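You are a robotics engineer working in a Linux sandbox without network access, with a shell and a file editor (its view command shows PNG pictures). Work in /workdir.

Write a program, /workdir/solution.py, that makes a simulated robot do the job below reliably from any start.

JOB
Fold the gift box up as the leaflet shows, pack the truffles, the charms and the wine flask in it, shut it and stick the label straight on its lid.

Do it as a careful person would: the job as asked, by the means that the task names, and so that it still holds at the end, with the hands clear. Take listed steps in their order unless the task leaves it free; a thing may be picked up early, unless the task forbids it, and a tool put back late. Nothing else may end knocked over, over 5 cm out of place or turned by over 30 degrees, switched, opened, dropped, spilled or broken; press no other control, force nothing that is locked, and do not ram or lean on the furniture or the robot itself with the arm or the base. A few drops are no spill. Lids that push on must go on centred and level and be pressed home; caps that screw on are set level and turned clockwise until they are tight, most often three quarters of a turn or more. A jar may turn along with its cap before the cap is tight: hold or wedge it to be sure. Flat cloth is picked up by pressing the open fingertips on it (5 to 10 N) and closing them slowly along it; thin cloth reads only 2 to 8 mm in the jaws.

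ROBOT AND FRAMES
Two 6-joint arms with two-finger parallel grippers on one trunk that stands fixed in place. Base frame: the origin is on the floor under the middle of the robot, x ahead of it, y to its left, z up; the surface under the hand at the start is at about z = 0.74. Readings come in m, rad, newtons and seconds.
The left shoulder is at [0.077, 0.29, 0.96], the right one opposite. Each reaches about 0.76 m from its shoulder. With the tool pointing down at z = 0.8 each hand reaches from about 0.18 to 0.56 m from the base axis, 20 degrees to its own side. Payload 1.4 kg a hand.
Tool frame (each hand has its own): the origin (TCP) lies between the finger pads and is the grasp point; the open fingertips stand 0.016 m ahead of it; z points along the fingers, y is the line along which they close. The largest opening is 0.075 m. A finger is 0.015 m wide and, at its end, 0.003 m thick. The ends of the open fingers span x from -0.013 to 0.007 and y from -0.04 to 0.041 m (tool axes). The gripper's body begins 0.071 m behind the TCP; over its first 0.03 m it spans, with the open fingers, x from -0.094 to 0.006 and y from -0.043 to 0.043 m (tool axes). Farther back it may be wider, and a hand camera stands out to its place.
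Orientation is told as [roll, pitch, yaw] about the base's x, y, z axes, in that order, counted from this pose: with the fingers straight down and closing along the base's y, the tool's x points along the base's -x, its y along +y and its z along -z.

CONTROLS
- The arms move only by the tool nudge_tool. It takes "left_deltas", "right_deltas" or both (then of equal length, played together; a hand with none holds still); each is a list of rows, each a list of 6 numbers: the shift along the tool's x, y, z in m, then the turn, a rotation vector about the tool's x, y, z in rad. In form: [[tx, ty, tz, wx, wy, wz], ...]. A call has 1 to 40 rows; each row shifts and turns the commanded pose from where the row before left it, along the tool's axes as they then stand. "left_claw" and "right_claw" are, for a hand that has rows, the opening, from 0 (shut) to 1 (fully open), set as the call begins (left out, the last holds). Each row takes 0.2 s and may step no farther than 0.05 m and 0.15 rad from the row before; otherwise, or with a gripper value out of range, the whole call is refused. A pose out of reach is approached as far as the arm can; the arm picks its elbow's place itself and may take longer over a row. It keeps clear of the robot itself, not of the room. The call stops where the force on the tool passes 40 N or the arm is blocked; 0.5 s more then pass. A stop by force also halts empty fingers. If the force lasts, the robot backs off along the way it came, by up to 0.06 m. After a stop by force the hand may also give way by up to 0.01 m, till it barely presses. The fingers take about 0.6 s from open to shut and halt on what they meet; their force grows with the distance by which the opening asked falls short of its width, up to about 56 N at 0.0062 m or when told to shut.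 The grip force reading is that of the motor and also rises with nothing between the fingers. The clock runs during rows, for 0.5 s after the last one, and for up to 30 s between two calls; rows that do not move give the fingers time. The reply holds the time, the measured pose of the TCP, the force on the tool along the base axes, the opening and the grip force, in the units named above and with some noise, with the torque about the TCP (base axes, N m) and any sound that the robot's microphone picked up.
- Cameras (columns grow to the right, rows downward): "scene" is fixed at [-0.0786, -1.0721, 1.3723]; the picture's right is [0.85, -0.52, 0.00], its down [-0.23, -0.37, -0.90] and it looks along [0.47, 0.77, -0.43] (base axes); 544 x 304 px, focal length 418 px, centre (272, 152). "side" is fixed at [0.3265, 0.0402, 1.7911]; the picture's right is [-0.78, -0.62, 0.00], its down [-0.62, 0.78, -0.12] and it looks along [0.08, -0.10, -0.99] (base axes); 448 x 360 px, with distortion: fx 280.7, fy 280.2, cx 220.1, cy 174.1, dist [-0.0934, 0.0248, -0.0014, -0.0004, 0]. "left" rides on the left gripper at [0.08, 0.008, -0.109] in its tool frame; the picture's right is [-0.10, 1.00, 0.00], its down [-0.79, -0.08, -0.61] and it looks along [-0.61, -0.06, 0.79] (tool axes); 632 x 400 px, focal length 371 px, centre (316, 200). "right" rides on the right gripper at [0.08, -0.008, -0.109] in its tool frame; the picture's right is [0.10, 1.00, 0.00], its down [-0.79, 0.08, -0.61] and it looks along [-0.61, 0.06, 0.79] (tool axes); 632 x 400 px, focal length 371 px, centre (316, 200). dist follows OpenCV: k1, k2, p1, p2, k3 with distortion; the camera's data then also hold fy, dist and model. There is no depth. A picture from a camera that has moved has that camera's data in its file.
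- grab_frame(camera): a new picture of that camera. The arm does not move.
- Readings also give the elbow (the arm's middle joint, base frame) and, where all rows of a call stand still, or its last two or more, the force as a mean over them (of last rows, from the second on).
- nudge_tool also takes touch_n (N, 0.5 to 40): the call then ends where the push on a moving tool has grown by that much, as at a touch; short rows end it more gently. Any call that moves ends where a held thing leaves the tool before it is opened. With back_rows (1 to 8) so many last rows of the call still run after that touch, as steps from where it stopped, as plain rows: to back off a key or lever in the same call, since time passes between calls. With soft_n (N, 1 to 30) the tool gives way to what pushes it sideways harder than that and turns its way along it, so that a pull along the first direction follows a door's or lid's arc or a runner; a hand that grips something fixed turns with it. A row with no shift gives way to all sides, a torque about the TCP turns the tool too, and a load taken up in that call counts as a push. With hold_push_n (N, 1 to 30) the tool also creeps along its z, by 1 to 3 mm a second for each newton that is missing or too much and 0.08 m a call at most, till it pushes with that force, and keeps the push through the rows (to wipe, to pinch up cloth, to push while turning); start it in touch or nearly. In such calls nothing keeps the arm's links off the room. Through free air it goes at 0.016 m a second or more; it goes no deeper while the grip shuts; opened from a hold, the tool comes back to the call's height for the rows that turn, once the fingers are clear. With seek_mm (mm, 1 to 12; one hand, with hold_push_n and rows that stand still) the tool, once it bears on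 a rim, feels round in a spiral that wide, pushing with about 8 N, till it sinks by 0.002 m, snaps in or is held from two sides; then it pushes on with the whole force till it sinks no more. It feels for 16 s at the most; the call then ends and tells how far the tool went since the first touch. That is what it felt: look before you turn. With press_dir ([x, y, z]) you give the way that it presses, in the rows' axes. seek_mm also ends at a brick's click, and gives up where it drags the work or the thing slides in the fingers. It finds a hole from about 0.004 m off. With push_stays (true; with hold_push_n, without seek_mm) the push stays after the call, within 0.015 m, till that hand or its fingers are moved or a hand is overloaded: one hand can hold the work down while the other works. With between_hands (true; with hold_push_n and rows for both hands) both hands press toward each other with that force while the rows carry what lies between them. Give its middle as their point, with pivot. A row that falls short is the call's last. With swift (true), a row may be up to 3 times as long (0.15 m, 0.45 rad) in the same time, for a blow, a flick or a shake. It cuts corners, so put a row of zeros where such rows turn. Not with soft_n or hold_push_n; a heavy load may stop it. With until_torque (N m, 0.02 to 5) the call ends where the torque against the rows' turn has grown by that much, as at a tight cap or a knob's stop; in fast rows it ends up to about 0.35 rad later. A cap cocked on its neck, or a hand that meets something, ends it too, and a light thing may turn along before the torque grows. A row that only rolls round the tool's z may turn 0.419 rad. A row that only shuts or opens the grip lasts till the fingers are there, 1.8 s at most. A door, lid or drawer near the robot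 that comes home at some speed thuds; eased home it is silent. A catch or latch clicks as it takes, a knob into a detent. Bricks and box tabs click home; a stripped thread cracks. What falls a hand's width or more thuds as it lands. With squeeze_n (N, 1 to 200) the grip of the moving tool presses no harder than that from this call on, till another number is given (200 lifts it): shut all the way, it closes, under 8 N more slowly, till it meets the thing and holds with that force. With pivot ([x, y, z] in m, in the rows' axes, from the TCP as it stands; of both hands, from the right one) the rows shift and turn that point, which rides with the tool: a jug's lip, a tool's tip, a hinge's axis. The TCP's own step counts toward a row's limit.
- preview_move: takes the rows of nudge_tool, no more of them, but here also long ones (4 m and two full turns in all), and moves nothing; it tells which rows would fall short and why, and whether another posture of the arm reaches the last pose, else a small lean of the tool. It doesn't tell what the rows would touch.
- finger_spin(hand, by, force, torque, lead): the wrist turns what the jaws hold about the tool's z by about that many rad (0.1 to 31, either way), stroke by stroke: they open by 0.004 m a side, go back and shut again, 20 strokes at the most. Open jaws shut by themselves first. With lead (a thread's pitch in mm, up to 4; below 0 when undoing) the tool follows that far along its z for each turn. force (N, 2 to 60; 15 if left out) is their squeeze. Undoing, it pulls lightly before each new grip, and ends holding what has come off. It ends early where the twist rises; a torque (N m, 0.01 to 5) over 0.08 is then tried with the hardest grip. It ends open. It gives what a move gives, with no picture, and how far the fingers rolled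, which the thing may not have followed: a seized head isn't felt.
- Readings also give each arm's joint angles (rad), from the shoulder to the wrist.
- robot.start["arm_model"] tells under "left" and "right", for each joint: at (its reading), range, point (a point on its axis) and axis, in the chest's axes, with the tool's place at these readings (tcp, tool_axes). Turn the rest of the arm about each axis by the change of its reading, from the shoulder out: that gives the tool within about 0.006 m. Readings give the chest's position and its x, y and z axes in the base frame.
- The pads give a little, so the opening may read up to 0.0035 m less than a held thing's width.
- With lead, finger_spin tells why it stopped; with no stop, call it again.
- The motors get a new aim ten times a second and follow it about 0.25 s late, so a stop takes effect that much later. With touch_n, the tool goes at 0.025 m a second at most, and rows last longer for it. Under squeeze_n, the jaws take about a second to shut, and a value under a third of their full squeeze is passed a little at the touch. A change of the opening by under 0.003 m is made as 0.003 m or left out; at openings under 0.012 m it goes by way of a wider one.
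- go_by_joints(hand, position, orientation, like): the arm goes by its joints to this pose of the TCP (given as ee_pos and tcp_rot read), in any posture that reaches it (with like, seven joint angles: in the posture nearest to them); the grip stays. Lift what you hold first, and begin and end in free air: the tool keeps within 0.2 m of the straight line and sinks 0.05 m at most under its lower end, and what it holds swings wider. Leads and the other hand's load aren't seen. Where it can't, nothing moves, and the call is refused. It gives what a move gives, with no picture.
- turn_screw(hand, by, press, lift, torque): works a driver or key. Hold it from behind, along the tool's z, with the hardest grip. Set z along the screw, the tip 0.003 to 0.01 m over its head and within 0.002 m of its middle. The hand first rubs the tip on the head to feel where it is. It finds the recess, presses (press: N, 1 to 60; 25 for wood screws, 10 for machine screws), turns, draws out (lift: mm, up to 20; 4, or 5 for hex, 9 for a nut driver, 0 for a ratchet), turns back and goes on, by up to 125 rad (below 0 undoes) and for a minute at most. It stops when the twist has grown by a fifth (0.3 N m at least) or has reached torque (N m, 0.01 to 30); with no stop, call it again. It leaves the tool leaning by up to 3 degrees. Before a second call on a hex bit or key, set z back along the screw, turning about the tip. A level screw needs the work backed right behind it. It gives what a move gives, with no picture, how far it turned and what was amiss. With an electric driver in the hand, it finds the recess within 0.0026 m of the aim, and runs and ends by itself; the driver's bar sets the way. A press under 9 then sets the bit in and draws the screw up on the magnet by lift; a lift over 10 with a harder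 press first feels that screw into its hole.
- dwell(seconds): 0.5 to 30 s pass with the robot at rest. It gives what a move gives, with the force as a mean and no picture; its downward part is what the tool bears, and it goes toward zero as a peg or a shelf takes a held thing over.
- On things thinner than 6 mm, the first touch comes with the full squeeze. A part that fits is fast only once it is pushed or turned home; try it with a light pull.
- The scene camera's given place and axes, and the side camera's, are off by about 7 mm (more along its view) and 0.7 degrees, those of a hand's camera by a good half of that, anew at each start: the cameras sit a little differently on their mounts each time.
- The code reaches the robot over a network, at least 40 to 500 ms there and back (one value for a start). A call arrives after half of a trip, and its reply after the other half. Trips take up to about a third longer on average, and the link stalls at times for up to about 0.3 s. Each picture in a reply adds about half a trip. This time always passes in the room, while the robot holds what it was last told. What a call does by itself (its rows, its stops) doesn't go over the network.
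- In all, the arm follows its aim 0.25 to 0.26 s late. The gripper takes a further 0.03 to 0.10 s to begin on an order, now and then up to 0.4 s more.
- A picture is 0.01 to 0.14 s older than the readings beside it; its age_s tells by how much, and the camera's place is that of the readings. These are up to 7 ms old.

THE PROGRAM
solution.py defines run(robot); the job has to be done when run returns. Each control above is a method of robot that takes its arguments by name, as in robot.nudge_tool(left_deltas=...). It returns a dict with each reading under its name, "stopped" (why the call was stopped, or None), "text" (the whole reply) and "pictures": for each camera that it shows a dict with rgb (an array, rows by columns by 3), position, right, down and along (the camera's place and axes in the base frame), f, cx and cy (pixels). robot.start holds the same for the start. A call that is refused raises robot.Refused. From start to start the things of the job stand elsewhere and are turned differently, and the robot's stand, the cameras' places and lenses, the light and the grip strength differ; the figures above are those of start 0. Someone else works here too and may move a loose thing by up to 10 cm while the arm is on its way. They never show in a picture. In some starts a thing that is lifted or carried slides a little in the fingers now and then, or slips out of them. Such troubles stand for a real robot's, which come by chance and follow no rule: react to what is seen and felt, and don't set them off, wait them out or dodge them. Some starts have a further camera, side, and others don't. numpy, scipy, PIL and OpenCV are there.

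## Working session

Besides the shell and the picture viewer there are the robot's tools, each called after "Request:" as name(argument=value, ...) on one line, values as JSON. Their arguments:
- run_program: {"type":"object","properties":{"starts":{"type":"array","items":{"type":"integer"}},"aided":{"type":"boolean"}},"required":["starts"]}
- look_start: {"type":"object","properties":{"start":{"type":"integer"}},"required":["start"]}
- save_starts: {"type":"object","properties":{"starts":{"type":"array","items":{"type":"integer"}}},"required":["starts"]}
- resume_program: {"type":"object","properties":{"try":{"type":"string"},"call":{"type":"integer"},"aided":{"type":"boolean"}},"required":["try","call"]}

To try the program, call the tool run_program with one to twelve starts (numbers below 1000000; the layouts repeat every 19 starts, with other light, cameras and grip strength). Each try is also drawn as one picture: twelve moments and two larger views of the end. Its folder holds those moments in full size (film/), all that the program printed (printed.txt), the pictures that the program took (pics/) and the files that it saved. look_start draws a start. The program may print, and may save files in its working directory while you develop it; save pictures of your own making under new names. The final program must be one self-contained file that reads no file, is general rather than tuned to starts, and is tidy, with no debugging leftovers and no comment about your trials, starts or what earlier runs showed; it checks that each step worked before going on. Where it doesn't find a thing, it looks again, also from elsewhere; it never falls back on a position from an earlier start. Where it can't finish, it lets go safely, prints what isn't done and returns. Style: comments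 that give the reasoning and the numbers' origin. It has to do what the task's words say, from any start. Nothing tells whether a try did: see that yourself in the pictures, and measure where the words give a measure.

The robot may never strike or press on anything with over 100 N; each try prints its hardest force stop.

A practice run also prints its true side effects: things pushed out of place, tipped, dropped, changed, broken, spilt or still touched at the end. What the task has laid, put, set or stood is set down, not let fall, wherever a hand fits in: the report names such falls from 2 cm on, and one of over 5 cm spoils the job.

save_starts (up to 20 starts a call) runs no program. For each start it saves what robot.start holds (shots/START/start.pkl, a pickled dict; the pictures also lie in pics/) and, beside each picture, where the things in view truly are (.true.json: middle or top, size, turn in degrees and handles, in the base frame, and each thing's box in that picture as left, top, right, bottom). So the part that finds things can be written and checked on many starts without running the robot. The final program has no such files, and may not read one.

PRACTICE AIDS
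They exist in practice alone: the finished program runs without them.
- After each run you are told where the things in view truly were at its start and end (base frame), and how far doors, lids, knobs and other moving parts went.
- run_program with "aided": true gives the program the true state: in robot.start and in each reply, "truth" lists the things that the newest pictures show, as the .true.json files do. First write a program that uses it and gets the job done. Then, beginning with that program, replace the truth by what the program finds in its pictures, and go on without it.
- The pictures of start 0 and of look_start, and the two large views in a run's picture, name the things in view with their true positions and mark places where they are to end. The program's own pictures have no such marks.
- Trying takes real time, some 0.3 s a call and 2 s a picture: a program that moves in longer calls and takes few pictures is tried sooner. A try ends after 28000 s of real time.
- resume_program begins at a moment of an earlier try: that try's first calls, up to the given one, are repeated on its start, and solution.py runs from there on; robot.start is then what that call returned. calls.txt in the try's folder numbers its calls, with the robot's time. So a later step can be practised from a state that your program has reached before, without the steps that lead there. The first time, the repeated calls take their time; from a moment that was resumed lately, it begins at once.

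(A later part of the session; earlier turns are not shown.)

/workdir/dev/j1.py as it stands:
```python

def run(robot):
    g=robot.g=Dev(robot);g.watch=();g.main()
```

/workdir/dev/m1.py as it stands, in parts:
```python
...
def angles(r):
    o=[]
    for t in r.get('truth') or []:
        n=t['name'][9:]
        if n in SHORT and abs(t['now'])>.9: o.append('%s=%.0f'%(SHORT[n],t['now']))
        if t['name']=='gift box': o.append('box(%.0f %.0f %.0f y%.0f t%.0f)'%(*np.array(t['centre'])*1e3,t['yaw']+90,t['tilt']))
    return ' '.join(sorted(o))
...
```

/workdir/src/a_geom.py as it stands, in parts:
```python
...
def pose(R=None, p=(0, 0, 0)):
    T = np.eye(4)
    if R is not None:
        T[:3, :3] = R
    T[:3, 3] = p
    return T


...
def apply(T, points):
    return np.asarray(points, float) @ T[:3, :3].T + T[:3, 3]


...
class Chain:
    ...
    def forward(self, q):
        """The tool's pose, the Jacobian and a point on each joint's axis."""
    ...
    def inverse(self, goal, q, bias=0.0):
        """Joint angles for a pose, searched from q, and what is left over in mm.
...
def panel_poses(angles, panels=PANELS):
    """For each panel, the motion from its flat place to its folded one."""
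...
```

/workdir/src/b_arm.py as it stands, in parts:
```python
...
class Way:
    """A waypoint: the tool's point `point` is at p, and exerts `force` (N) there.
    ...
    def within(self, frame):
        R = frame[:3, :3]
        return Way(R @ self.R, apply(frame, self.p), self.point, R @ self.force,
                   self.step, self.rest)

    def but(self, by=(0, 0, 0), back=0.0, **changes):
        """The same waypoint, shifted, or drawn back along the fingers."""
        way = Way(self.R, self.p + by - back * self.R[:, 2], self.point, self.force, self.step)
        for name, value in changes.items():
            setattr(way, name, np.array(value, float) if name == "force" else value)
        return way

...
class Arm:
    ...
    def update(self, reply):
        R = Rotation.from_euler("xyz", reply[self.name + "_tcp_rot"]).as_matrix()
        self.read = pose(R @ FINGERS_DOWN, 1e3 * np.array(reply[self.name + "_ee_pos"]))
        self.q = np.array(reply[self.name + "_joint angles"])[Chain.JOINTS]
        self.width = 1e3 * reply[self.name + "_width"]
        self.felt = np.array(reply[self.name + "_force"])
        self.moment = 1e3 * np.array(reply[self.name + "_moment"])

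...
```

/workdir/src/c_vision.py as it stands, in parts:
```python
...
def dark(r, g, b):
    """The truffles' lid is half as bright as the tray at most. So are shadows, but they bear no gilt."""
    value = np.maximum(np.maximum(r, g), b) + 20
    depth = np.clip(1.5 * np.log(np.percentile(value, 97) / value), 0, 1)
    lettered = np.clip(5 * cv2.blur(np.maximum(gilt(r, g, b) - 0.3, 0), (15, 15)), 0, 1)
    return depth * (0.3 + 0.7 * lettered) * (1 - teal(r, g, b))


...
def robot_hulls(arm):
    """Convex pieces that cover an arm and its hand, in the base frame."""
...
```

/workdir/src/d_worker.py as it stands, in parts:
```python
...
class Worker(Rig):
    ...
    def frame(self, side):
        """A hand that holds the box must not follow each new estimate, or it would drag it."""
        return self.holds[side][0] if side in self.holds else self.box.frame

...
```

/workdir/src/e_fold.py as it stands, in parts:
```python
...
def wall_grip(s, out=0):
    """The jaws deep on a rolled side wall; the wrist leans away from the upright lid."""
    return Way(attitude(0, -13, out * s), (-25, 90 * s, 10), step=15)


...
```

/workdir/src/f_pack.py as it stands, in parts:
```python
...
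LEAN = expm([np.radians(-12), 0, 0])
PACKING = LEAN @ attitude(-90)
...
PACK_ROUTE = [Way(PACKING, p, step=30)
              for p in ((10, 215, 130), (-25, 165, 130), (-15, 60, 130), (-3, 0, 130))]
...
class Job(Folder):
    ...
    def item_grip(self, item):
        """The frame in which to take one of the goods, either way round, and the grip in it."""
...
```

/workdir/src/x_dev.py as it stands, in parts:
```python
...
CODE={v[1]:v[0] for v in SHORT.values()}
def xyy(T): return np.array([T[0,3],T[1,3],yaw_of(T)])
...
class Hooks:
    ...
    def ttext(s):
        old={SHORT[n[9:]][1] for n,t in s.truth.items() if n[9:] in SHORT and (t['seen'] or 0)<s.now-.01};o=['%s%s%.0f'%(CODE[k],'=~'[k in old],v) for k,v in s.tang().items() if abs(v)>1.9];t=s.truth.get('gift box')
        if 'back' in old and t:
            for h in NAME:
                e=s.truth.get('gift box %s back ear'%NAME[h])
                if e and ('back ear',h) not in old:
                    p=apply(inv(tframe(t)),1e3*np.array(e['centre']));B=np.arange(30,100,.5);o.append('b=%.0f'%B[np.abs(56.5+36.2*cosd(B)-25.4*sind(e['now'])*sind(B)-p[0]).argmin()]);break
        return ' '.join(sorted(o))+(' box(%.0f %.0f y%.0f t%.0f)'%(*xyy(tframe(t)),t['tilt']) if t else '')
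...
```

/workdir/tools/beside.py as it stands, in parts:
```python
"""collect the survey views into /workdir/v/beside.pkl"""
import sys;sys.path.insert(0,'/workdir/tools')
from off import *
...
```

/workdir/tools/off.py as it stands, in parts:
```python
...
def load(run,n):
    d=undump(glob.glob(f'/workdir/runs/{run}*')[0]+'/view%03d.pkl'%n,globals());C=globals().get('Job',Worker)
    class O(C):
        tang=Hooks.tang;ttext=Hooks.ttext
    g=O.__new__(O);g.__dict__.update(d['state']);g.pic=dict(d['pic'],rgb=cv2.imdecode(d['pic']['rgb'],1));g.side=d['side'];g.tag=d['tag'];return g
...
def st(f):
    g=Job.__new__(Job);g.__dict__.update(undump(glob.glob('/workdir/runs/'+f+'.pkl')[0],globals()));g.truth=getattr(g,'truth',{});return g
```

```bash
cd /workdir && cat > /tmp/a.py <<'E'
import sys;sys.path.insert(0,'/workdir/tools')
from off import *
def seg(P,a,b):
    t=np.clip((P-a)@(b-a)/((b-a)@(b-a)),0,1);d=np.linalg.norm(P-a-t[:,None]*(b-a),axis=1);k=d.argmin();return '%.0f@%.2f'%(d[k],t[k])
def rep(g,ways,frame,ang):
    A=g.arm[1];g.box.angles.update(ang)
    card={n:apply(g.box.frame@T,g.box.rim[n][:,0]) for n,T in panel_poses(g.box.angles).items()}
    q=A.q+A.offsets
    for w in ways:
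        q,_=A.chain.inverse(w.within(frame).pose(),q);T,_,J=A.chain.forward(q)
        o=[]
        for k in (2,3,4):
            if k<4:
                best=min(((float(seg(P,J[k],J[k+1]).split('@')[0]),CODE.get(n,n),seg(P,J[k],J[k+1])) for n,P in card.items()));o.append('%d:%s %s'%(k,*best[1:]))
        R=np.vstack(robot_hulls(g.arm[-1])[:-5]);o.append('R '+seg(R,J[2],J[3])+' '+seg(R,J[3],J[4]))
        print(w.p.round(),*o,[ (j-(0,0,740)).round().astype(int).tolist() for j in J[2:5]])
g=load('112_start103',58);print(g.ttext(),xyy(g.tray.frame))
it=g.goods['truffles'];fr,gr=g.item_grip(it);gr=gr.but(R=LEAN@gr.R)
rep(g,[gr,gr.but((0,0,95))],fr,{})
rep(g,PACK_ROUTE+[Way(PACKING,(0,10,5))],g.box.frame,{})
g=st('118_start146/c152');print(g.ttext())
rep(g,[wall_grip(1).but((0,0,z)) for z in (28,0)],g.box.frame,{})
E
python3 /tmp/a.py
```

```text
B~89 F~89 lbe~90 lfe~90 li~87 lo~90 lt~93 rbe~90 rfe~90 ri~86 ro~90 rt~93 box(332 27 y7 t0) [463.9 302.2   5.2]
[0.0 0.0 8.0] 2:lw 192@0.95 3:lw 184@0.69 R 550@0.65 557@0.00 [[263, 301, 410], [473, 302, 269], [514, 302, 196]]
[  0.0   0.0 103.0] 2:T 238@0.85 3:lw 228@1.00 R 560@0.71 564@0.35 [[231, 301, 436], [473, 302, 364], [514, 302, 291]]
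[ 10.0 215.0 130.0] 2:T 219@1.00 3:T 151@1.00 R 505@1.00 480@1.00 [[81, 295, 484], [310, 241, 391], [354, 231, 321]]
[-25.0 165.0 130.0] 2:T 207@1.00 3:T 125@1.00 R 458@1.00 419@1.00 [[71, 294, 484], [281, 189, 391], [324, 168, 322]]
[-15.0  60.0 130.0] 2:T 173@1.00 3:T 99@1.00 R 358@1.00 309@1.00 [[126, 244, 475], [307, 91, 391], [346, 58, 324]]
[ -3.0   0.0 130.0] 2:T 167@1.00 3:T 94@1.00 R 301@1.00 250@1.00 [[156, 205, 458], [329, 35, 390], [365, -2, 324]]
[ 0.0 10.0  5.0] 2:T 80@1.00 3:L 46@1.00 R 294@1.00 266@1.00 [[191, 176, 430], [330, 45, 265], [367, 9, 199]]Traceback (most recent call last):
  File "/tmp/a.py", line 21, in <module>
    g=st('118_start146/c152');print(g.ttext())
                                    ^^^^^^^
AttributeError: 'Job' object has no attribute 'ttext'
```

```bash
cd /workdir && cat tools/fake.py; cat tools/fakeall.sh; cat tools/mk.sh
```

```text
"""kinematic stand-in for the robot: python3 tools/fake.py layout... ; runs solution.py's run()"""
import sys,os,pickle,json,glob,gc
sys.path.insert(0,'/workdir/tools');import chk
D_='/tmp/fake'+os.environ.get('FD','');os.makedirs(D_,exist_ok=True);os.chdir(D_);exec(open(os.environ.get('SOL','/workdir/solution.py')).read())
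HP=[chk.handpts(10*i+5)[::5] for i in range(8)]
XL=open(os.environ.get('SOL','/workdir/solution.py')).read().split('import pickle,sys')[0].count('\n')
class Fake:
    class Refused(Exception): pass
    def __init__(s,k):
        s.start=d=pickle.load(open(f'/workdir/shots/{k}/start.pkl','rb'));s._n=1;s.t=0;s.k=k
        s.T={t['name']:t for f in glob.glob(f'/workdir/shots/{k}/pics/*.true.json') for t in json.load(open(f))['things']};s.T.update({n:t for n,t in json.load(open('/workdir/v/layouts.json'))[str(k)].items() if n not in s.T});d['truth']=list(s.T.values())
        s.arm={h:Arm(h,d) for h in NAME};s.cmd={h:a.read for h,a in s.arm.items()};s.q={h:a.q for h,a in s.arm.items()};s.w={h:75. for h in NAME}
        s.X={h:inv(a.read)@camera_pose(d['pictures'][a.name]) for h,a in s.arm.items()};s.box=Thing(PANELS,red_card,CARD,False);s.box.frame=tframe(s.T['gift box']);s.make();s.row=lambda:None;s.off={h:np.random.RandomState(k+50+h*20).randn(6)*.028 for h in NAME}
    def make(s):
        s.things=[];s.text='';s.g=None;s.bad={};s.places=[]
        def add(t,f,c): t.frame=f;s.things.append((t,c))
        add(Thing.block((270,150),grey,(0,12)),tframe(s.T['truffles']),(150,150,150))
        L=tframe(s.T['label'],815);add(Thing.block((120,118),grey,(0,75)),L@inv(LABEL_ON_FEEDER),(130,130,130));add(Thing.block((80,70),white,(0,.2)),L,(240,240,240))
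        for (n,t),c in zip(make_goods().items(),((50,30,25),(30,140,150),(200,160,40))): add(t,tframe(s.T[n])@pose(turn_z(-90*(n=='wine flask'))),c)
    def audit(s):
        s.na=getattr(s,'na',0)+1
        if s.na%2: return
        g=s.g;C={h:chk.ctl(h,s.cmd[h]) for h in NAME};o=[]
        d=chk.ctld(C[1],C[-1])
        if d<0: o.append(('arms',d))
        for h in NAME:
            if s.miss[h]>1: o.append(('reach'+'LR'[h<0],-s.miss[h]))
            H=apply(s.cmd[h],hand_points(round(s.w[h])));d=min(clearance(H,b) for b in BODY)+(7 if g.__dict__.get('stage')=='lift_front' else -2)
            if d<0: o.append(('shelf'+'LR'[h<0],d))
            E=s.arm[h].chain.forward(s.q[h]+s.off[h])[0];H=apply(E,HP[int(s.w[h]//10)]);H[:,2]+=max(0,740-H[:,2].min())
            d=[546,495,578,570,449,458,454,530,532,486,578,523,532,468,657,458,660,410,615][s.k]+25-H[:,1].max()
            if d<0: o.append(('wall',d))
            for (t,_),n in zip(s.things[:2],('tray','feeder')):
                L=apply(inv(t.frame),H);d=99 if getattr(g,'stage','')=='x' else np.max(np.c_[np.abs(L[:,:2])-t.outline['body'].max(0)[:2],L[:,2]-t.heights[1]],axis=1).min()-2
                if d<0 and (n,getattr(g,'stage','')) not in(('tray','pack_item'),('feeder','peel_label')): o.append((n+'LR'[h<0],d))
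        s.flag(o)
    def flag(s,o):
        for n,d in o:
            k=(getattr(s.g,'stage',''),n)
            if d<s.bad.get(k,(0,))[0]:
                f=sys._getframe();ls=[]
                while f:
                    if f.f_code.co_filename=='<string>' and f.f_code.co_name not in('f','call','_send','<listcomp>','settle','grip','play','both','go','attempt','main','run') and f.f_lineno<XL: ls.append('%s:%d'%(f.f_code.co_name[:8],f.f_lineno))
                    f=f.f_back
                s.bad[k]=(d,'/'.join(ls[:1+(ls[0][:4] in('look','touc','hold','carr','take','aim:','park','let_'))]))
    def reply(s):
        s._n+=1;r=dict(stopped=None,text=s.text,time_s=s.t,truth=s.start['truth'])
        for h,n in NAME.items():
            T=s.arm[h].chain.forward(s.q[h])[0];r.update({n+'_tcp_rot':Rotation.from_matrix(T[:3,:3]@FINGERS_DOWN.T).as_euler('xyz'),n+'_ee_pos':T[:3,3]/1e3,n+'_joint angles':np.insert(s.q[h],2,0),n+'_moment':[0,0,0],n+'_width':s.w[h]/1e3,n+'_force':[0,0,8]})
        return r
    def nudge_tool(s,**k):
        H=[h for h in NAME if NAME[h]+'_deltas' in k];n=len(k[NAME[H[0]]+'_deltas']);assert 0<n<=40;json.dumps(k)
        for h in NAME:
            if NAME[h]+'_claw' in k: assert h in H;s.w[h]=75*k[NAME[h]+'_claw']
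        s.text='heard: click' if k.get('squeeze_n')==16 and len(k.get('left_deltas',k.get('right_deltas')))>5 else ''
        if k.get('squeeze_n')==30: s.w[1]=48
        s.miss={h:0 for h in NAME}
        for i in range(n):
            for h in H:
                r=np.array(k[NAME[h]+'_deltas'][i]);assert np.linalg.norm(r[:3])<=.05 and np.linalg.norm(r[3:])<=.15,r
                s.cmd[h]=s.cmd[h]@pose(expm(r[3:]),r[:3]*1e3);s.q[h],s.miss[h]=s.arm[h].chain.inverse(s.cmd[h],s.q[h])
            s.audit()
        s.t+=.2*n+.7;return s.reply()
    def dwell(s,seconds): s.t+=seconds;return s.reply()
    def preview_move(s,**k): return dict(text='ok')
    def grab_frame(s,camera):
        s._n+=1;p=dict(s.start['pictures'][camera]);T=camera_pose(p);hs=[]
        if camera!='scene':
            h=1 if camera=='left' else -1;E=s.arm[h].chain.forward(s.q[h]+s.off[h])[0];T=E@s.X[h];hs=[apply(E,u) for u in hand_hulls(s.w[h])[:-2]]
            p.update(right=T[:3,0],down=T[:3,1],along=T[:3,2],position=T[:3,3]/1e3)
        v=View(p,T,(0,0,0),None);v.hide(hs,0);im=np.empty(v.rgb.shape,'u1');im[:]=(190,150,120);
        for t,c in s.things[:1]+s.things[3:]: im[t.cover(v)>0]=c
        if s.g.screens: s.box=copy.copy(s.g.box)
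        im[s.box.cover(v)>0]=(225,90,85)
        for t,c in s.things[1:3]: im[t.cover(v)>0]=c
        im[v.hidden>0]=40;p['rgb']=im
        return dict(pictures={camera:p},text='',stopped=None)
CUR=[0];_cm=Arm.command
def cm(a,way):
    r=_cm(a,way);T=pose(None,a.shift)@a.chain.forward(a.q_told)[0];G_=way.pose();s=CUR[0]
    s.flag([('pos'+'LR'[a.side<0],1-np.linalg.norm(T[:3,3]-G_[:3,3])),('rot'+'LR'[a.side<0],1-np.degrees(np.linalg.norm(logm(T[:3,:3].T@G_[:3,:3]))))]);return r
Arm.command=cm
if not os.environ.get('VIS'):
    class V0: pass
    def cal(g):
        r=g.robot;g.box.frame=r.box.frame
        for h,a in g.arm.items(): a.offsets=r.off[h].copy();a.rebase(a.told)
        g.park(1,-1)
    def surv(g): r=g.robot;g.tray.frame,g.feeder.frame=r.things[0][0].frame,r.things[1][0].frame;g.screens=g.feeder.hulls();x=np.vstack(g.box.hulls())[:,0];g.room=[min(x.min(),np.vstack(g.tray.hulls()+g.screens)[:,0].min()),max(x.max()+20,665)]
    tch=Worker.touch
    def touch(g,s,*a,**k): tch(g,s,*a,**k);g.arm[s].shift[:]=0
    Worker.touch=touch;Worker.pinches=lambda g,h:g.arm[h].width<14
    al=Job.aim_label;ast=Arm.astray;Arm.astray=lambda a,limit=8:limit<13 and ast(a,limit)
    def aiml(g,R):
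        g.stage='x';r=al(g,R);g.stage='';return r
    Job.aim_label=aiml;lo=Job.label_on_lid
    def lol(g):
        g.stage='x';r=lo(g);g.stage='';return r
    Job.label_on_lid=lol
    def view(g,side,*a,**k):
        v=V0();v.T=np.eye(4);v.hide=lambda *a:0;v.pivot=apply(g.arm[side or 1].true(),TIP);G[0]=g;return v
    G=[0];Worker.calibrate=cal;Worker.survey=surv;Hooks.view=view
    def srch(t,*a,**k):
        g=G[0];r=g.robot
        for (u,_),w in zip(r.things,[g.tray,g.feeder,g.label,*g.goods.values()]):
            if w is t and not(t is g.label and g.stage=='x'): t.frame=u.frame.copy()
        return 1
    Thing.edges=lambda *a:[np.ones(60)]*5;Thing.search=srch;Thing.fit=lambda *a,**k:1;Thing.measure=lambda *a:0
    fp=Worker.find_place
    def fp2(g,*a): f=fp(g,*a);g.robot.places.append('%d,%d,%d'%tuple(xyy(f).round()));return f
    Worker.find_place=fp2
if __name__=='__main__':
    Hooks.keep=False
    for k in sys.argv[1:]: r=CUR[0]=Fake(int(k));run(r);print(k,'t=%.0f'%r.t,*r.places,getattr(r.g,'lab',''),'\n    ',' '.join('%s%d@%s'%(a[1],*b) for a,b in r.bad.items() if b[0]<=-1),flush=True)
#!/bin/sh
cd /workdir; export OMP_NUM_THREADS=1 OPENBLAS_NUM_THREADS=1
(python3 tools/fake.py 0 1 2 3 4 5 6 7 8 > /tmp/f1.txt 2>&1 &  FD=2 python3 tools/fake.py 9 10 11 12 13 14 15 16 17 18 > /tmp/f2.txt 2>&1; wait); cat /tmp/f1.txt /tmp/f2.txt | cut -c1-260
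#!/bin/sh
# mk.sh experiment.py  -> solution.py
cd /workdir; cat src/[a-w]_*.py src/x_dev.py "$@" > solution.py; python3 -m py_compile solution.py
```

```bash
cd /workdir
tools/mk.sh dev/j1.py && OMP_NUM_THREADS=1 python3 tools/fake.py 8
```

```text
8 t=732 320,-43,0 329,-75,-2 330,0,0 330,50,0 358,-11,27 342,7,10 ([0.0, 0.0], 52, 0, 1) 
     
```

Request:
run_program(starts=[152,156,159,166,160,157,155,158], aided=true)

```text
start 152: the program ran to its end; ended at 956 s after 396 calls; force stops 0; side effects: none; picture: runs/121_start152/film.png
truly, at the start (base frame, m): gift box middle [0.431, -0.088, 0.741], turned -102.0 degrees; truffles middle [0.476, 0.268, 0.753], turned -105.0 degrees; gift box inside top [0.435, -0.089, 0.743], turned -102.0 degrees; charms middle [0.394, 0.29, 0.753], turned -105.0 degrees; wine flask middle [0.558, 0.246, 0.755], turned -15.0 degrees; label middle [0.502, -0.408, 0.815], turned -110.0 degrees; gift box left front ear middle [0.366, 0.043, 0.741], turned to -0.0 degrees (shut 90.0, open 0.0); gift box right front ear middle [0.319, -0.182, 0.741], turned to -0.0 degrees (shut 90.0, open 0.0); gift box front wall middle [0.341, -0.069, 0.741], turned to 0.0 degrees (shut 90.0, open 0.0); gift box left wall top middle [0.466, 0.076, 0.741], turned to 0.0 degrees (shut 90.0, open 0.0); gift box left inner wall middle [0.474, 0.114, 0.741], turned to 0.0 degrees (shut 90.0, open 0.0); gift box left outer wall middle [0.458, 0.038, 0.741], turned to -0.0 degrees (shut 90.0, open 0.0); gift box right outer wall middle [0.404, -0.214, 0.741], turned to -0.0 degrees (shut 90.0, open 0.0); gift box right wall top middle [0.396, -0.252, 0.741], turned to 0.0 degrees (shut 90.0, open 0.0); gift box right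 inner wall middle [0.388, -0.29, 0.741], turned to 0.0 degrees (shut 90.0, open 0.0); gift tray middle [0.476, 0.268, 0.746], turned -105.0 degrees
truly, at the end (base frame, m): gift box middle [0.341, 0.009, 0.741], turned -79.0 degrees; truffles middle [0.339, 0.019, 0.751], turned -80.0 degrees; gift box inside top [0.345, 0.01, 0.743], turned -79.0 degrees; charms middle [0.341, 0.009, 0.768], turned -80.0 degrees; wine flask middle [0.34, 0.016, 0.786], turned 10.0 degrees; label middle [0.343, -0.007, 0.812], turned -80.0 degrees; gift box left wall top middle [0.325, 0.098, 0.812], turned to 90.4 degrees (shut 90.0, open 0.0); gift tray middle [0.476, 0.268, 0.746], turned -105.0 degrees; gift box left outer wall middle [0.324, 0.101, 0.777], turned to 89.6 degrees (shut 90.0, open 0.0); gift box left back ear middle [0.355, 0.103, 0.775], turned to 89.5 degrees (shut 90.0, open 0.0); gift box left inner wall middle [0.325, 0.094, 0.778], turned to 89.0 degrees (shut 90.0, open 0.0); gift box left lid wing middle [0.328, 0.09, 0.784], turned to 91.4 degrees (shut 90.0, open 0.0); gift box left front ear middle [0.294, 0.092, 0.776], turned to 89.5 degrees (shut 90.0, open 0.0); gift box right wall top middle [0.358, -0.079, 0.812], turned to 92.9 degrees (shut 90.0, open 0.0); gift box right front ear middle [0.326, -0.085, 0.776], turned to 89.5 degrees (shut 90.0, open 0.0); gift box right outer wall middle [0.358, -0.083, 0.777], turned to 89.6 degrees (shut 90.0, open 0.0)
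truly, parts that move: gift box left front ear turns from 90 (shut) to 0 (open) degrees: -0 at the start, -33.6 to 146.5 on the way, 89.5 at the end; gift box right front ear turns from 90 (shut) to 0 (open) degrees: -0 at the start, -33.6 to 144.9 on the way, 89.5 at the end; gift box front wall turns from 90 (shut) to 0 (open) degrees: 0 at the start, -48.8 to 148.6 on the way, 89.4 at the end; gift box left wall top turns from 90 (shut) to 0 (open) degrees: 0 at the start, 0 to 96.3 on the way, 90.4 at the end; gift box left inner wall turns from 90 (shut) to 0 (open) degrees: 0 at the start, 0 to 111.2 on the way, 89 at the end; gift box left outer wall turns from 90 (shut) to 0 (open) degrees: -0 at the start, -0.5 to 90.4 on the way, 89.6 at the end; gift box right outer wall turns from 90 (shut) to 0 (open) degrees: -0 at the start, -4.3 to 90.4 on the way, 89.6 at the end; gift box right wall top turns from 90 (shut) to 0 (open) degrees: 0 at the start, 0 to 99.2 on the way, 92.9 at the end

start 156: the program ran to its end; ended at 1008 s after 431 calls; force stops 3, the hardest at 43 N; side effects: none; picture: runs/121_start156/film.png
truly, at the start (base frame, m): gift box middle [0.351, -0.128, 0.741], turned -65.0 degrees; truffles middle [0.426, 0.174, 0.753], turned -98.0 degrees; gift box inside top [0.355, -0.126, 0.743], turned -65.0 degrees; charms middle [0.342, 0.186, 0.753], turned -98.0 degrees; wine flask middle [0.51, 0.162, 0.755], turned -8.0 degrees; label middle [0.375, -0.527, 0.815], turned -105.0 degrees; gift box right front ear middle [0.318, -0.271, 0.741], turned to -0.0 degrees (shut 90.0, open 0.0); gift box front wall middle [0.268, -0.167, 0.741], turned to 0.0 degrees (shut 90.0, open 0.0); gift box right outer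 wall middle [0.406, -0.245, 0.741], turned to -0.0 degrees (shut 90.0, open 0.0); gift box left inner wall middle [0.263, 0.059, 0.741], turned to 0.0 degrees (shut 90.0, open 0.0); gift box left wall top middle [0.28, 0.024, 0.741], turned to 0.0 degrees (shut 90.0, open 0.0); gift box right wall top middle [0.422, -0.28, 0.741], turned to 0.0 degrees (shut 90.0, open 0.0); gift box left outer wall middle [0.296, -0.011, 0.741], turned to -0.0 degrees (shut 90.0, open 0.0); gift box right back ear middle [0.482, -0.194, 0.741], turned to 0.0 degrees (shut 90.0, open 0.0); gift box right inner wall middle [0.439, -0.314, 0.741], turned to 0.0 degrees (shut 90.0, open 0.0); gift box back wall middle [0.434, -0.089, 0.741], turned to -0.0 degrees (shut 90.0, open 0.0)
truly, at the end (base frame, m): gift box middle [0.338, -0.073, 0.741], turned -75.0 degrees; truffles middle [0.335, -0.063, 0.751], turned -75.0 degrees; gift box inside top [0.342, -0.071, 0.743], turned -75.0 degrees; wine flask middle [0.332, -0.066, 0.786], turned 15.0 degrees; label middle [0.343, -0.089, 0.812], turned -76.0 degrees; gift box right wall top middle [0.361, -0.16, 0.812], turned to 92.9 degrees (shut 90.0, open 0.0); gift box right front ear middle [0.331, -0.168, 0.776], turned to 89.5 degrees (shut 90.0, open 0.0); gift box right outer wall middle [0.362, -0.163, 0.777], turned to 89.6 degrees (shut 90.0, open 0.0); gift box right inner wall middle [0.36, -0.156, 0.777], turned to 86.5 degrees (shut 90.0, open 0.0); gift box right lid wing middle [0.36, -0.149, 0.784], turned to 95.4 degrees (shut 90.0, open 0.0); gift box right back ear middle [0.391, -0.152, 0.775], turned to 89.5 degrees (shut 90.0, open 0.0); gift tray middle [0.427, 0.181, 0.746], turned -97.0 degrees; gift box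 lid middle [0.339, -0.072, 0.81], turned to 91.5 degrees (shut 90.0, open 0.0); gift box front wall middle [0.283, -0.087, 0.777], turned to 89.4 degrees (shut 90.0, open 0.0); gift box tuck flap middle [0.286, -0.086, 0.776], turned to 88.2 degrees (shut 90.0, open 0.0); label feeder middle [0.417, -0.538, 0.777], turned -105.0 degrees
truly, parts that move: gift box right front ear turns from 90 (shut) to 0 (open) degrees: -0 at the start, -22.6 to 142.2 on the way, 89.5 at the end; gift box front wall turns from 90 (shut) to 0 (open) degrees: 0 at the start, -66 to 146.5 on the way, 89.4 at the end; gift box right outer wall turns from 90 (shut) to 0 (open) degrees: -0 at the start, -3.9 to 90.3 on the way, 89.6 at the end; gift box left inner wall turns from 90 (shut) to 0 (open) degrees: 0 at the start, 0 to 111.2 on the way, 88.2 at the end; gift box left wall top turns from 90 (shut) to 0 (open) degrees: 0 at the start, 0 to 94.3 on the way, 91.2 at the end; gift box right wall top turns from 90 (shut) to 0 (open) degrees: 0 at the start, 0 to 99.4 on the way, 92.9 at the end; gift box left outer wall turns from 90 (shut) to 0 (open) degrees: -0 at the start, -0.5 to 90.4 on the way, 89.6 at the end; gift box right back ear turns from 90 (shut) to 0 (open) degrees: 0 at the start, -5.5 to 139 on the way, 89.5 at the end

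start 159: the program ran to its end; ended at 332 s after 133 calls; force stops 0; side effects: gift box front is still touched; picture: runs/121_start159/film.png
truly, at the start (base frame, m): gift box middle [0.383, 0.024, 0.741], turned -70.0 degrees; truffles middle [0.388, 0.352, 0.753], turned 74.0 degrees; gift box inside top [0.387, 0.026, 0.743], turned -70.0 degrees; charms middle [0.47, 0.328, 0.753], turned 74.0 degrees; wine flask middle [0.307, 0.376, 0.755], turned 164.0 degrees; label middle [0.395, -0.358, 0.815], turned -105.0 degrees; gift tray middle [0.388, 0.352, 0.746], turned 74.0 degrees; label feeder middle [0.437, -0.369, 0.777], turned -105.0 degrees; gift box left inner wall middle [0.313, 0.218, 0.741], turned to 0.0 degrees (shut 90.0, open 0.0); gift box left wall top middle [0.326, 0.182, 0.741], turned to 0.0 degrees (shut 90.0, open 0.0); gift box left outer wall middle [0.339, 0.146, 0.741], turned to -0.0 degrees (shut 90.0, open 0.0); gift box left back ear middle [0.429, 0.164, 0.741], turned to 0.0 degrees (shut 90.0, open 0.0); gift box left lid wing middle [0.517, 0.189, 0.741], turned to 0.0 degrees (shut 90.0, open 0.0); gift box left front ear middle [0.259, 0.101, 0.741], turned to -0.0 degrees (shut 90.0, open 0.0); gift box right inner wall middle [0.454, -0.169, 0.741], turned to 0.0 degrees (shut 90.0, open 0.0); gift box back wall middle [0.47, 0.056, 0.741], turned to -0.0 degrees (shut 90.0, open 0.0)
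truly, at the end (base frame, m): gift box middle [0.337, -0.025, 0.741], turned -91.0 degrees; truffles middle [0.388, 0.352, 0.753], turned 74.0 degrees; gift box inside top [0.341, -0.025, 0.743], turned -91.0 degrees; charms middle [0.47, 0.328, 0.753], turned 74.0 degrees; wine flask middle [0.307, 0.376, 0.755], turned 164.0 degrees; label middle [0.395, -0.358, 0.815], turned -105.0 degrees; gift box right front ear middle [0.276, -0.139, 0.776], turned to -4.0 degrees (shut 90.0, open 0.0); gift box front wall middle [0.281, -0.024, 0.777], turned to 89.9 degrees (shut 90.0, open 0.0); gift box right outer wall middle [0.334, -0.154, 0.742], turned to 0.1 degrees (shut 90.0, open 0.0); gift box right wall top middle [0.333, -0.193, 0.742], turned to -0.1 degrees (shut 90.0, open 0.0); gift box right back ear middle [0.407, -0.142, 0.771], turned to 0.1 degrees (shut 90.0, open 0.0); gift box left front ear middle [0.282, 0.092, 0.776], turned to -4.0 degrees (shut 90.0, open 0.0); gift box back wall middle [0.411, -0.027, 0.773], turned to 61.3 degrees (shut 90.0, open 0.0); gift box right inner wall middle [0.332, -0.231, 0.742], turned to -0.1 degrees (shut 90.0, open 0.0); gift box left lid wing middle [0.457, 0.08, 0.852], turned to 0.7 degrees (shut 90.0, open 0.0); gift box left wall top middle [0.342, 0.143, 0.742], turned to 0.3 degrees (shut 90.0, open 0.0)
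truly, parts that move: gift box left inner wall turns from 90 (shut) to 0 (open) degrees: 0 at the start, 0 to 0 on the way, -0 at the end; gift box left wall top turns from 90 (shut) to 0 (open) degrees: 0 at the start, 0 to 0.3 on the way, 0.3 at the end; gift box left outer wall turns from 90 (shut) to 0 (open) degrees: -0 at the start, -0.4 to 2.4 on the way, 0.2 at the end; gift box left back ear turns from 90 (shut) to 0 (open) degrees: 0 at the start, -0.5 to 0.2 on the way, 0.1 at the end; gift box left lid wing turns from 90 (shut) to 0 (open) degrees: 0 at the start, 0 to 0.8 on the way, 0.7 at the end; gift box left front ear turns from 90 (shut) to 0 (open) degrees: -0 at the start, -16.4 to -0 on the way, -4 at the end; gift box right inner wall turns from 90 (shut) to 0 (open) degrees: 0 at the start, -0.1 to 0 on the way, -0.1 at the end; gift box back wall turns from 90 (shut) to 0 (open) degrees: -0 at the start, -0 to 140.1 on the way, 61.3 at the end
STOP folding the ears in folding an ear: the crease has not stayed bent

start 166: the program ran to its end; ended at 853 s after 335 calls; force stops 2, the hardest at 46 N; side effects: gift box left side is still touched; gift box left inner is still touched; picture: runs/121_start166/film.png
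truly, at the start (base frame, m): gift box middle [0.362, 0.0, 0.741], turned -74.0 degrees; truffles middle [0.394, 0.405, 0.753], turned -72.0 degrees; gift box inside top [0.366, 0.001, 0.743], turned -74.0 degrees; charms middle [0.313, 0.379, 0.753], turned -72.0 degrees; wine flask middle [0.475, 0.43, 0.755], turned 18.0 degrees; label middle [0.341, -0.348, 0.815], turned -60.0 degrees; label feeder middle [0.378, -0.327, 0.777], turned -60.0 degrees; gift box left inner wall middle [0.307, 0.199, 0.741], turned to 0.0 degrees (shut 90.0, open 0.0); gift box left wall top middle [0.317, 0.162, 0.741], turned to 0.0 degrees (shut 90.0, open 0.0); gift box left outer wall middle [0.327, 0.125, 0.741], turned to -0.0 degrees (shut 90.0, open 0.0); gift box right inner wall middle [0.417, -0.198, 0.741], turned to 0.0 degrees (shut 90.0, open 0.0); gift box left back ear middle [0.418, 0.135, 0.741], turned to 0.0 degrees (shut 90.0, open 0.0); gift tray middle [0.394, 0.405, 0.746], turned -72.0 degrees; gift box left front ear middle [0.244, 0.087, 0.741], turned to -0.0 degrees (shut 90.0, open 0.0); gift box right wall top middle [0.407, -0.161, 0.741], turned to 0.0 degrees (shut 90.0, open 0.0); gift box right front ear middle [0.306, -0.135, 0.741], turned to -0.0 degrees (shut 90.0, open 0.0)
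truly, at the end (base frame, m): gift box middle [0.357, -0.009, 0.741], turned -73.0 degrees; truffles middle [0.354, -0.004, 0.751], turned -74.0 degrees; gift box inside top [0.361, -0.008, 0.743], turned -73.0 degrees; charms middle [0.359, -0.011, 0.768], turned -74.0 degrees; wine flask middle [0.357, -0.006, 0.786], turned 16.0 degrees; label middle [0.341, -0.348, 0.815], turned -60.0 degrees; gift box left front ear middle [0.301, 0.068, 0.776], turned to 89.6 degrees (shut 90.0, open 0.0); gift box left outer wall middle [0.33, 0.081, 0.777], turned to 90.0 degrees (shut 90.0, open 0.0); gift box left inner wall middle [0.332, 0.074, 0.777], turned to 87.8 degrees (shut 90.0, open 0.0); gift box left wall top middle [0.331, 0.077, 0.812], turned to 92.7 degrees (shut 90.0, open 0.0); gift box left back ear middle [0.361, 0.086, 0.776], turned to 89.6 degrees (shut 90.0, open 0.0); gift box front wall middle [0.302, -0.025, 0.777], turned to 89.7 degrees (shut 90.0, open 0.0); gift box right lid wing middle [0.434, -0.098, 0.867], turned to 16.0 degrees (shut 90.0, open 0.0); gift box right wall top middle [0.383, -0.095, 0.812], turned to 93.1 degrees (shut 90.0, open 0.0); gift box back wall middle [0.411, 0.007, 0.777], turned to 89.4 degrees (shut 90.0, open 0.0); gift box left lid wing middle [0.379, 0.111, 0.867], turned to 0.4 degrees (shut 90.0, open 0.0)
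truly, parts that move: gift box left inner wall turns from 90 (shut) to 0 (open) degrees: 0 at the start, 0 to 112.3 on the way, 87.8 at the end; gift box left wall top turns from 90 (shut) to 0 (open) degrees: 0 at the start, 0 to 94.6 on the way, 92.7 at the end; gift box left outer wall turns from 90 (shut) to 0 (open) degrees: -0 at the start, -0.7 to 90.4 on the way, 90 at the end; gift box right inner wall turns from 90 (shut) to 0 (open) degrees: 0 at the start, -4.8 to 111.6 on the way, 86.2 at the end; gift box left back ear turns from 90 (shut) to 0 (open) degrees: 0 at the start, 0 to 129.8 on the way, 89.6 at the end; gift box left front ear turns from 90 (shut) to 0 (open) degrees: -0 at the start, -20.3 to 147.2 on the way, 89.6 at the end; gift box right wall top turns from 90 (shut) to 0 (open) degrees: 0 at the start, -5.4 to 99.1 on the way, 93.1 at the end; gift box right front ear turns from 90 (shut) to 0 (open) degrees: -0 at the start, -20.3 to 144.1 on the way, 89.5 at the end
STOP shutting the box folding a wing: the crease has not stayed bent

start 160: the program ran to its end; ended at 177 s after 82 calls; force stops 0; side effects: gift box is still touched; gift box front is still touched; gift box right dust is still touched; picture: runs/121_start160/film.png
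truly, at the start (base frame, m): gift box middle [0.369, -0.036, 0.741], turned -59.0 degrees; truffles middle [0.466, 0.289, 0.753], turned -86.0 degrees; gift box inside top [0.373, -0.034, 0.743], turned -59.0 degrees; charms middle [0.381, 0.283, 0.753], turned -86.0 degrees; wine flask middle [0.55, 0.294, 0.755], turned 4.0 degrees; label middle [0.464, -0.389, 0.815], turned -124.0 degrees; gift box front wall middle [0.29, -0.083, 0.741], turned to 0.0 degrees (shut 90.0, open 0.0); gift box right front ear middle [0.35, -0.182, 0.741], turned to -0.0 degrees (shut 90.0, open 0.0); gift box left front ear middle [0.233, 0.017, 0.741], turned to -0.0 degrees (shut 90.0, open 0.0); gift box right outer wall middle [0.435, -0.147, 0.741], turned to -0.0 degrees (shut 90.0, open 0.0); gift box left wall top middle [0.284, 0.108, 0.741], turned to -0.0 degrees (shut 90.0, open 0.0); gift box left inner wall middle [0.264, 0.141, 0.741], turned to 0.0 degrees (shut 90.0, open 0.0); gift box left outer wall middle [0.304, 0.075, 0.741], turned to -0.0 degrees (shut 90.0, open 0.0); gift box back wall middle [0.449, 0.01, 0.741], turned to -0.0 degrees (shut 90.0, open 0.0); gift box right wall top middle [0.455, -0.181, 0.741], turned to 0.0 degrees (shut 90.0, open 0.0); gift box left back ear middle [0.389, 0.109, 0.741], turned to 0.0 degrees (shut 90.0, open 0.0)
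truly, at the end (base frame, m): gift box middle [0.306, -0.04, 0.741], turned -89.0 degrees; truffles middle [0.469, 0.29, 0.753], turned -86.0 degrees; gift box inside top [0.31, -0.04, 0.743], turned -89.0 degrees; charms middle [0.384, 0.284, 0.753], turned -86.0 degrees; wine flask middle [0.554, 0.296, 0.755], turned 4.0 degrees; label middle [0.464, -0.389, 0.815], turned -124.0 degrees; gift box right front ear middle [0.274, -0.155, 0.767], turned to -11.1 degrees (shut 90.0, open 0.0); gift box left front ear middle [0.271, 0.074, 0.767], turned to -11.1 degrees (shut 90.0, open 0.0); gift box left outer wall middle [0.304, 0.089, 0.742], turned to 0.0 degrees (shut 90.0, open 0.0); gift box front wall middle [0.276, -0.041, 0.764], turned to 140.5 degrees (shut 90.0, open 0.0); gift box right outer wall middle [0.307, -0.169, 0.742], turned to 0.2 degrees (shut 90.0, open 0.0); gift box left back ear middle [0.38, 0.076, 0.769], turned to 0.1 degrees (shut 90.0, open 0.0); gift box left wall top middle [0.303, 0.128, 0.742], turned to -0.1 degrees (shut 90.0, open 0.0); gift box right wall top middle [0.308, -0.208, 0.742], turned to 0.1 degrees (shut 90.0, open 0.0); gift box right back ear middle [0.384, -0.154, 0.769], turned to 0.1 degrees (shut 90.0, open 0.0); gift box back wall middle [0.383, -0.039, 0.771], turned to 54.4 degrees (shut 90.0, open 0.0)
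truly, parts that move: gift box front wall turns from 90 (shut) to 0 (open) degrees: 0 at the start, -54.8 to 140.5 on the way, 140.5 at the end; gift box right front ear turns from 90 (shut) to 0 (open) degrees: -0 at the start, -11.1 to 0.9 on the way, -11.1 at the end; gift box left front ear turns from 90 (shut) to 0 (open) degrees: -0 at the start, -11.1 to 0.2 on the way, -11.1 at the end; gift box right outer wall turns from 90 (shut) to 0 (open) degrees: -0 at the start, -4 to 1.9 on the way, 0.2 at the end; gift box left wall top turns from 90 (shut) to 0 (open) degrees: -0 at the start, -2.9 to 0.6 on the way, -0.1 at the end; gift box left inner wall turns from 90 (shut) to 0 (open) degrees: 0 at the start, -2.5 to 0 on the way, -1.2 at the end; gift box left outer wall turns from 90 (shut) to 0 (open) degrees: -0 at the start, -2 to 0.3 on the way, 0 at the end; gift box back wall turns from 90 (shut) to 0 (open) degrees: -0 at the start, -0.1 to 141.1 on the way, 54.4 at the end
STOP raising the front and back walls a pose is out of reach

start 157: the program ran to its end; ended at 965 s after 392 calls; force stops 0; side effects: none; picture: runs/121_start157/film.png
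truly, at the start (base frame, m): gift box middle [0.393, -0.076, 0.741], turned -113.0 degrees; truffles middle [0.376, 0.262, 0.753], turned 86.0 degrees; gift box inside top [0.397, -0.078, 0.743], turned -113.0 degrees; charms middle [0.461, 0.255, 0.753], turned 86.0 degrees; wine flask middle [0.292, 0.268, 0.755], turned 176.0 degrees; label middle [0.369, -0.493, 0.815], turned -62.0 degrees; gift box right front ear middle [0.265, -0.148, 0.741], turned to -0.0 degrees (shut 90.0, open 0.0); gift box right outer wall middle [0.344, -0.195, 0.741], turned to -0.0 degrees (shut 90.0, open 0.0); gift box front wall middle [0.308, -0.041, 0.741], turned to 0.0 degrees (shut 90.0, open 0.0); gift box right wall top middle [0.329, -0.231, 0.741], turned to 0.0 degrees (shut 90.0, open 0.0); gift box right inner wall middle [0.314, -0.267, 0.741], turned to 0.0 degrees (shut 90.0, open 0.0); gift box right back ear middle [0.433, -0.217, 0.741], turned to 0.0 degrees (shut 90.0, open 0.0); gift box left front ear middle [0.354, 0.065, 0.741], turned to -0.0 degrees (shut 90.0, open 0.0); gift box back wall middle [0.478, -0.112, 0.741], turned to -0.0 degrees (shut 90.0, open 0.0); gift box left outer wall middle [0.443, 0.043, 0.741], turned to -0.0 degrees (shut 90.0, open 0.0); gift box left wall top middle [0.458, 0.079, 0.741], turned to 0.0 degrees (shut 90.0, open 0.0)
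truly, at the end (base frame, m): gift box middle [0.364, 0.009, 0.741], turned -70.0 degrees; truffles middle [0.358, 0.019, 0.751], turned 110.0 degrees; gift box inside top [0.368, 0.01, 0.743], turned -70.0 degrees; charms middle [0.366, 0.01, 0.768], turned 111.0 degrees; wine flask middle [0.37, -0.008, 0.786], turned -161.0 degrees; label middle [0.371, -0.007, 0.812], turned -71.0 degrees; gift tray middle [0.377, 0.263, 0.746], turned 86.0 degrees; label feeder middle [0.407, -0.473, 0.777], turned -62.0 degrees; gift box left wall top middle [0.333, 0.094, 0.812], turned to 91.4 degrees (shut 90.0, open 0.0); gift box left back ear middle [0.361, 0.104, 0.775], turned to 89.5 degrees (shut 90.0, open 0.0); gift box left outer wall middle [0.332, 0.097, 0.777], turned to 89.6 degrees (shut 90.0, open 0.0); gift box left inner wall middle [0.334, 0.09, 0.777], turned to 88.1 degrees (shut 90.0, open 0.0); gift box left lid wing middle [0.338, 0.086, 0.784], turned to 91.7 degrees (shut 90.0, open 0.0); gift box left front ear middle [0.303, 0.082, 0.776], turned to 89.5 degrees (shut 90.0, open 0.0); gift box right wall top middle [0.396, -0.076, 0.812], turned to 92.8 degrees (shut 90.0, open 0.0); gift box right front ear middle [0.366, -0.087, 0.776], turned to 89.5 degrees (shut 90.0, open 0.0)
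truly, parts that move: gift box right front ear turns from 90 (shut) to 0 (open) degrees: -0 at the start, -38.5 to 145.1 on the way, 89.5 at the end; gift box right outer wall turns from 90 (shut) to 0 (open) degrees: -0 at the start, -4.1 to 90.4 on the way, 89.6 at the end; gift box front wall turns from 90 (shut) to 0 (open) degrees: 0 at the start, -51.5 to 149.7 on the way, 89.3 at the end; gift box right wall top turns from 90 (shut) to 0 (open) degrees: 0 at the start, -0.1 to 99.5 on the way, 92.8 at the end; gift box right inner wall turns from 90 (shut) to 0 (open) degrees: 0 at the start, -0.1 to 109.7 on the way, 86.6 at the end; gift box right back ear turns from 90 (shut) to 0 (open) degrees: 0 at the start, -3.3 to 149.8 on the way, 89.5 at the end; gift box left front ear turns from 90 (shut) to 0 (open) degrees: -0 at the start, -38.5 to 141.1 on the way, 89.5 at the end; gift box back wall turns from 90 (shut) to 0 (open) degrees: -0 at the start, -0 to 140.5 on the way, 91 at the end

start 155: the program ran to its end; ended at 782 s after 348 calls; force stops 0; side effects: gift box left side is still touched; gift box left inner is still touched; picture: runs/121_start155/film.png
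truly, at the start (base frame, m): gift box middle [0.29, -0.083, 0.741], turned -113.0 degrees; truffles middle [0.336, 0.305, 0.753], turned 82.0 degrees; gift box inside top [0.293, -0.084, 0.743], turned -113.0 degrees; charms middle [0.42, 0.292, 0.753], turned 82.0 degrees; wine flask middle [0.252, 0.317, 0.755], turned 172.0 degrees; label middle [0.331, -0.458, 0.815], turned -71.0 degrees; gift box back wall middle [0.375, -0.118, 0.741], turned to -0.0 degrees (shut 90.0, open 0.0); gift tray middle [0.336, 0.305, 0.746], turned 82.0 degrees; gift box right back ear middle [0.328, -0.224, 0.741], turned to 0.0 degrees (shut 90.0, open 0.0); gift box right outer wall middle [0.239, -0.202, 0.741], turned to -0.0 degrees (shut 90.0, open 0.0); gift box left inner wall middle [0.37, 0.107, 0.741], turned to 0.0 degrees (shut 90.0, open 0.0); gift box front wall middle [0.205, -0.047, 0.741], turned to 0.0 degrees (shut 90.0, open 0.0); gift box lid middle [0.458, -0.154, 0.741], turned to -0.0 degrees (shut 90.0, open 0.0); gift box left back ear middle [0.418, -0.012, 0.741], turned to 0.0 degrees (shut 90.0, open 0.0); gift box right wall top middle [0.224, -0.237, 0.741], turned to 0.0 degrees (shut 90.0, open 0.0); gift box left outer wall middle [0.34, 0.036, 0.741], turned to -0.0 degrees (shut 90.0, open 0.0)
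truly, at the end (base frame, m): gift box middle [0.37, 0.004, 0.741], turned -69.0 degrees; truffles middle [0.366, 0.015, 0.751], turned 111.0 degrees; gift box inside top [0.373, 0.005, 0.743], turned -69.0 degrees; charms middle [0.372, 0.006, 0.768], turned 111.0 degrees; wine flask middle [0.377, -0.012, 0.786], turned -159.0 degrees; label middle [0.331, -0.458, 0.815], turned -71.0 degrees; gift box left front ear middle [0.308, 0.077, 0.776], turned to 89.6 degrees (shut 90.0, open 0.0); gift box left outer wall middle [0.336, 0.091, 0.777], turned to 90.0 degrees (shut 90.0, open 0.0); gift box left inner wall middle [0.338, 0.085, 0.777], turned to 87.8 degrees (shut 90.0, open 0.0); gift box left wall top middle [0.337, 0.088, 0.812], turned to 92.7 degrees (shut 90.0, open 0.0); gift box left back ear middle [0.367, 0.099, 0.776], turned to 89.6 degrees (shut 90.0, open 0.0); gift box front wall middle [0.317, -0.016, 0.777], turned to 89.8 degrees (shut 90.0, open 0.0); gift box right lid wing middle [0.429, -0.056, 0.868], turned to 99.4 degrees (shut 90.0, open 0.0); gift box right wall top middle [0.402, -0.08, 0.812], turned to 93.1 degrees (shut 90.0, open 0.0); gift box back wall middle [0.423, 0.025, 0.777], turned to 89.3 degrees (shut 90.0, open 0.0); gift box left lid wing middle [0.387, 0.127, 0.867], turned to -1.2 degrees (shut 90.0, open 0.0)
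truly, parts that move: gift box back wall turns from 90 (shut) to 0 (open) degrees: -0 at the start, -0 to 139.8 on the way, 89.3 at the end; gift box right back ear turns from 90 (shut) to 0 (open) degrees: 0 at the start, -2 to 143.8 on the way, 89.5 at the end; gift box right outer wall turns from 90 (shut) to 0 (open) degrees: -0 at the start, -4.1 to 90.4 on the way, 89.6 at the end; gift box left inner wall turns from 90 (shut) to 0 (open) degrees: 0 at the start, 0 to 112.2 on the way, 87.8 at the end; gift box front wall turns from 90 (shut) to 0 (open) degrees: 0 at the start, -47.4 to 145.4 on the way, 89.8 at the end; gift box lid turns from 90 (shut) to 0 (open) degrees: -0 at the start, -5.6 to 6.9 on the way, -1.5 at the end; gift box left back ear turns from 90 (shut) to 0 (open) degrees: 0 at the start, 0 to 129.2 on the way, 89.6 at the end; gift box right wall top turns from 90 (shut) to 0 (open) degrees: 0 at the start, -0.1 to 99.3 on the way, 93.1 at the end
STOP shutting the box folding a wing: the crease has not stayed bent

start 158: the program ran to its end; ended at 933 s after 420 calls; force stops 1, the hardest at 40 N; side effects: none; picture: runs/121_start158/film.png
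truly, at the start (base frame, m): gift box middle [0.442, -0.018, 0.741], turned -120.0 degrees; truffles middle [0.465, 0.302, 0.753], turned -85.0 degrees; gift box inside top [0.446, -0.02, 0.743], turned -120.0 degrees; charms middle [0.381, 0.294, 0.753], turned -85.0 degrees; wine flask middle [0.55, 0.309, 0.755], turned 5.0 degrees; label middle [0.477, -0.393, 0.815], turned -118.0 degrees; gift box right front ear middle [0.306, -0.072, 0.741], turned to -0.0 degrees (shut 90.0, open 0.0); gift box right outer wall middle [0.377, -0.129, 0.741], turned to -0.0 degrees (shut 90.0, open 0.0); gift box right wall top middle [0.358, -0.163, 0.741], turned to 0.0 degrees (shut 90.0, open 0.0); gift box right inner wall middle [0.339, -0.196, 0.741], turned to 0.0 degrees (shut 90.0, open 0.0); gift box left front ear middle [0.421, 0.127, 0.741], turned to -0.0 degrees (shut 90.0, open 0.0); gift box front wall middle [0.363, 0.028, 0.741], turned to 0.0 degrees (shut 90.0, open 0.0); gift box right back ear middle [0.463, -0.163, 0.741], turned to 0.0 degrees (shut 90.0, open 0.0); gift tray middle [0.465, 0.302, 0.746], turned -85.0 degrees; gift box left outer wall middle [0.507, 0.094, 0.741], turned to -0.0 degrees (shut 90.0, open 0.0); gift box left wall top middle [0.526, 0.128, 0.741], turned to 0.0 degrees (shut 90.0, open 0.0)
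truly, at the end (base frame, m): gift box middle [0.327, 0.022, 0.741], turned -76.0 degrees; truffles middle [0.324, 0.039, 0.751], turned -77.0 degrees; gift box inside top [0.331, 0.023, 0.743], turned -76.0 degrees; charms middle [0.323, 0.026, 0.768], turned -76.0 degrees; wine flask middle [0.321, 0.032, 0.786], turned 13.0 degrees; label middle [0.329, 0.002, 0.812], turned -78.0 degrees; gift box left wall top middle [0.305, 0.11, 0.812], turned to 90.9 degrees (shut 90.0, open 0.0); gift tray middle [0.465, 0.302, 0.746], turned -85.0 degrees; gift box left outer wall middle [0.305, 0.113, 0.777], turned to 89.6 degrees (shut 90.0, open 0.0); gift box left back ear middle [0.335, 0.117, 0.775], turned to 89.5 degrees (shut 90.0, open 0.0); gift box left lid wing middle [0.309, 0.103, 0.784], turned to 89.8 degrees (shut 90.0, open 0.0); gift box left inner wall middle [0.306, 0.106, 0.777], turned to 88.5 degrees (shut 90.0, open 0.0); gift box left front ear middle [0.275, 0.102, 0.776], turned to 89.5 degrees (shut 90.0, open 0.0); label feeder middle [0.515, -0.413, 0.777], turned -118.0 degrees; gift box right wall top middle [0.349, -0.065, 0.812], turned to 92.6 degrees (shut 90.0, open 0.0); gift box right front ear middle [0.319, -0.073, 0.776], turned to 89.5 degrees (shut 90.0, open 0.0)
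truly, parts that move: gift box right front ear turns from 90 (shut) to 0 (open) degrees: -0 at the start, -27.9 to 135.2 on the way, 89.5 at the end; gift box right outer wall turns from 90 (shut) to 0 (open) degrees: -0 at the start, -4.2 to 90.3 on the way, 89.6 at the end; gift box right wall top turns from 90 (shut) to 0 (open) degrees: 0 at the start, 0 to 98.3 on the way, 92.6 at the end; gift box right inner wall turns from 90 (shut) to 0 (open) degrees: 0 at the start, -0.1 to 109.8 on the way, 86.9 at the end; gift box left front ear turns from 90 (shut) to 0 (open) degrees: -0 at the start, -27.9 to 146 on the way, 89.5 at the end; gift box front wall turns from 90 (shut) to 0 (open) degrees: 0 at the start, -59.2 to 147 on the way, 89.4 at the end; gift box right back ear turns from 90 (shut) to 0 (open) degrees: 0 at the start, -4.8 to 133.8 on the way, 89.5 at the end; gift box left outer wall turns from 90 (shut) to 0 (open) degrees: -0 at the start, -0.5 to 90.4 on the way, 89.6 at the end
```

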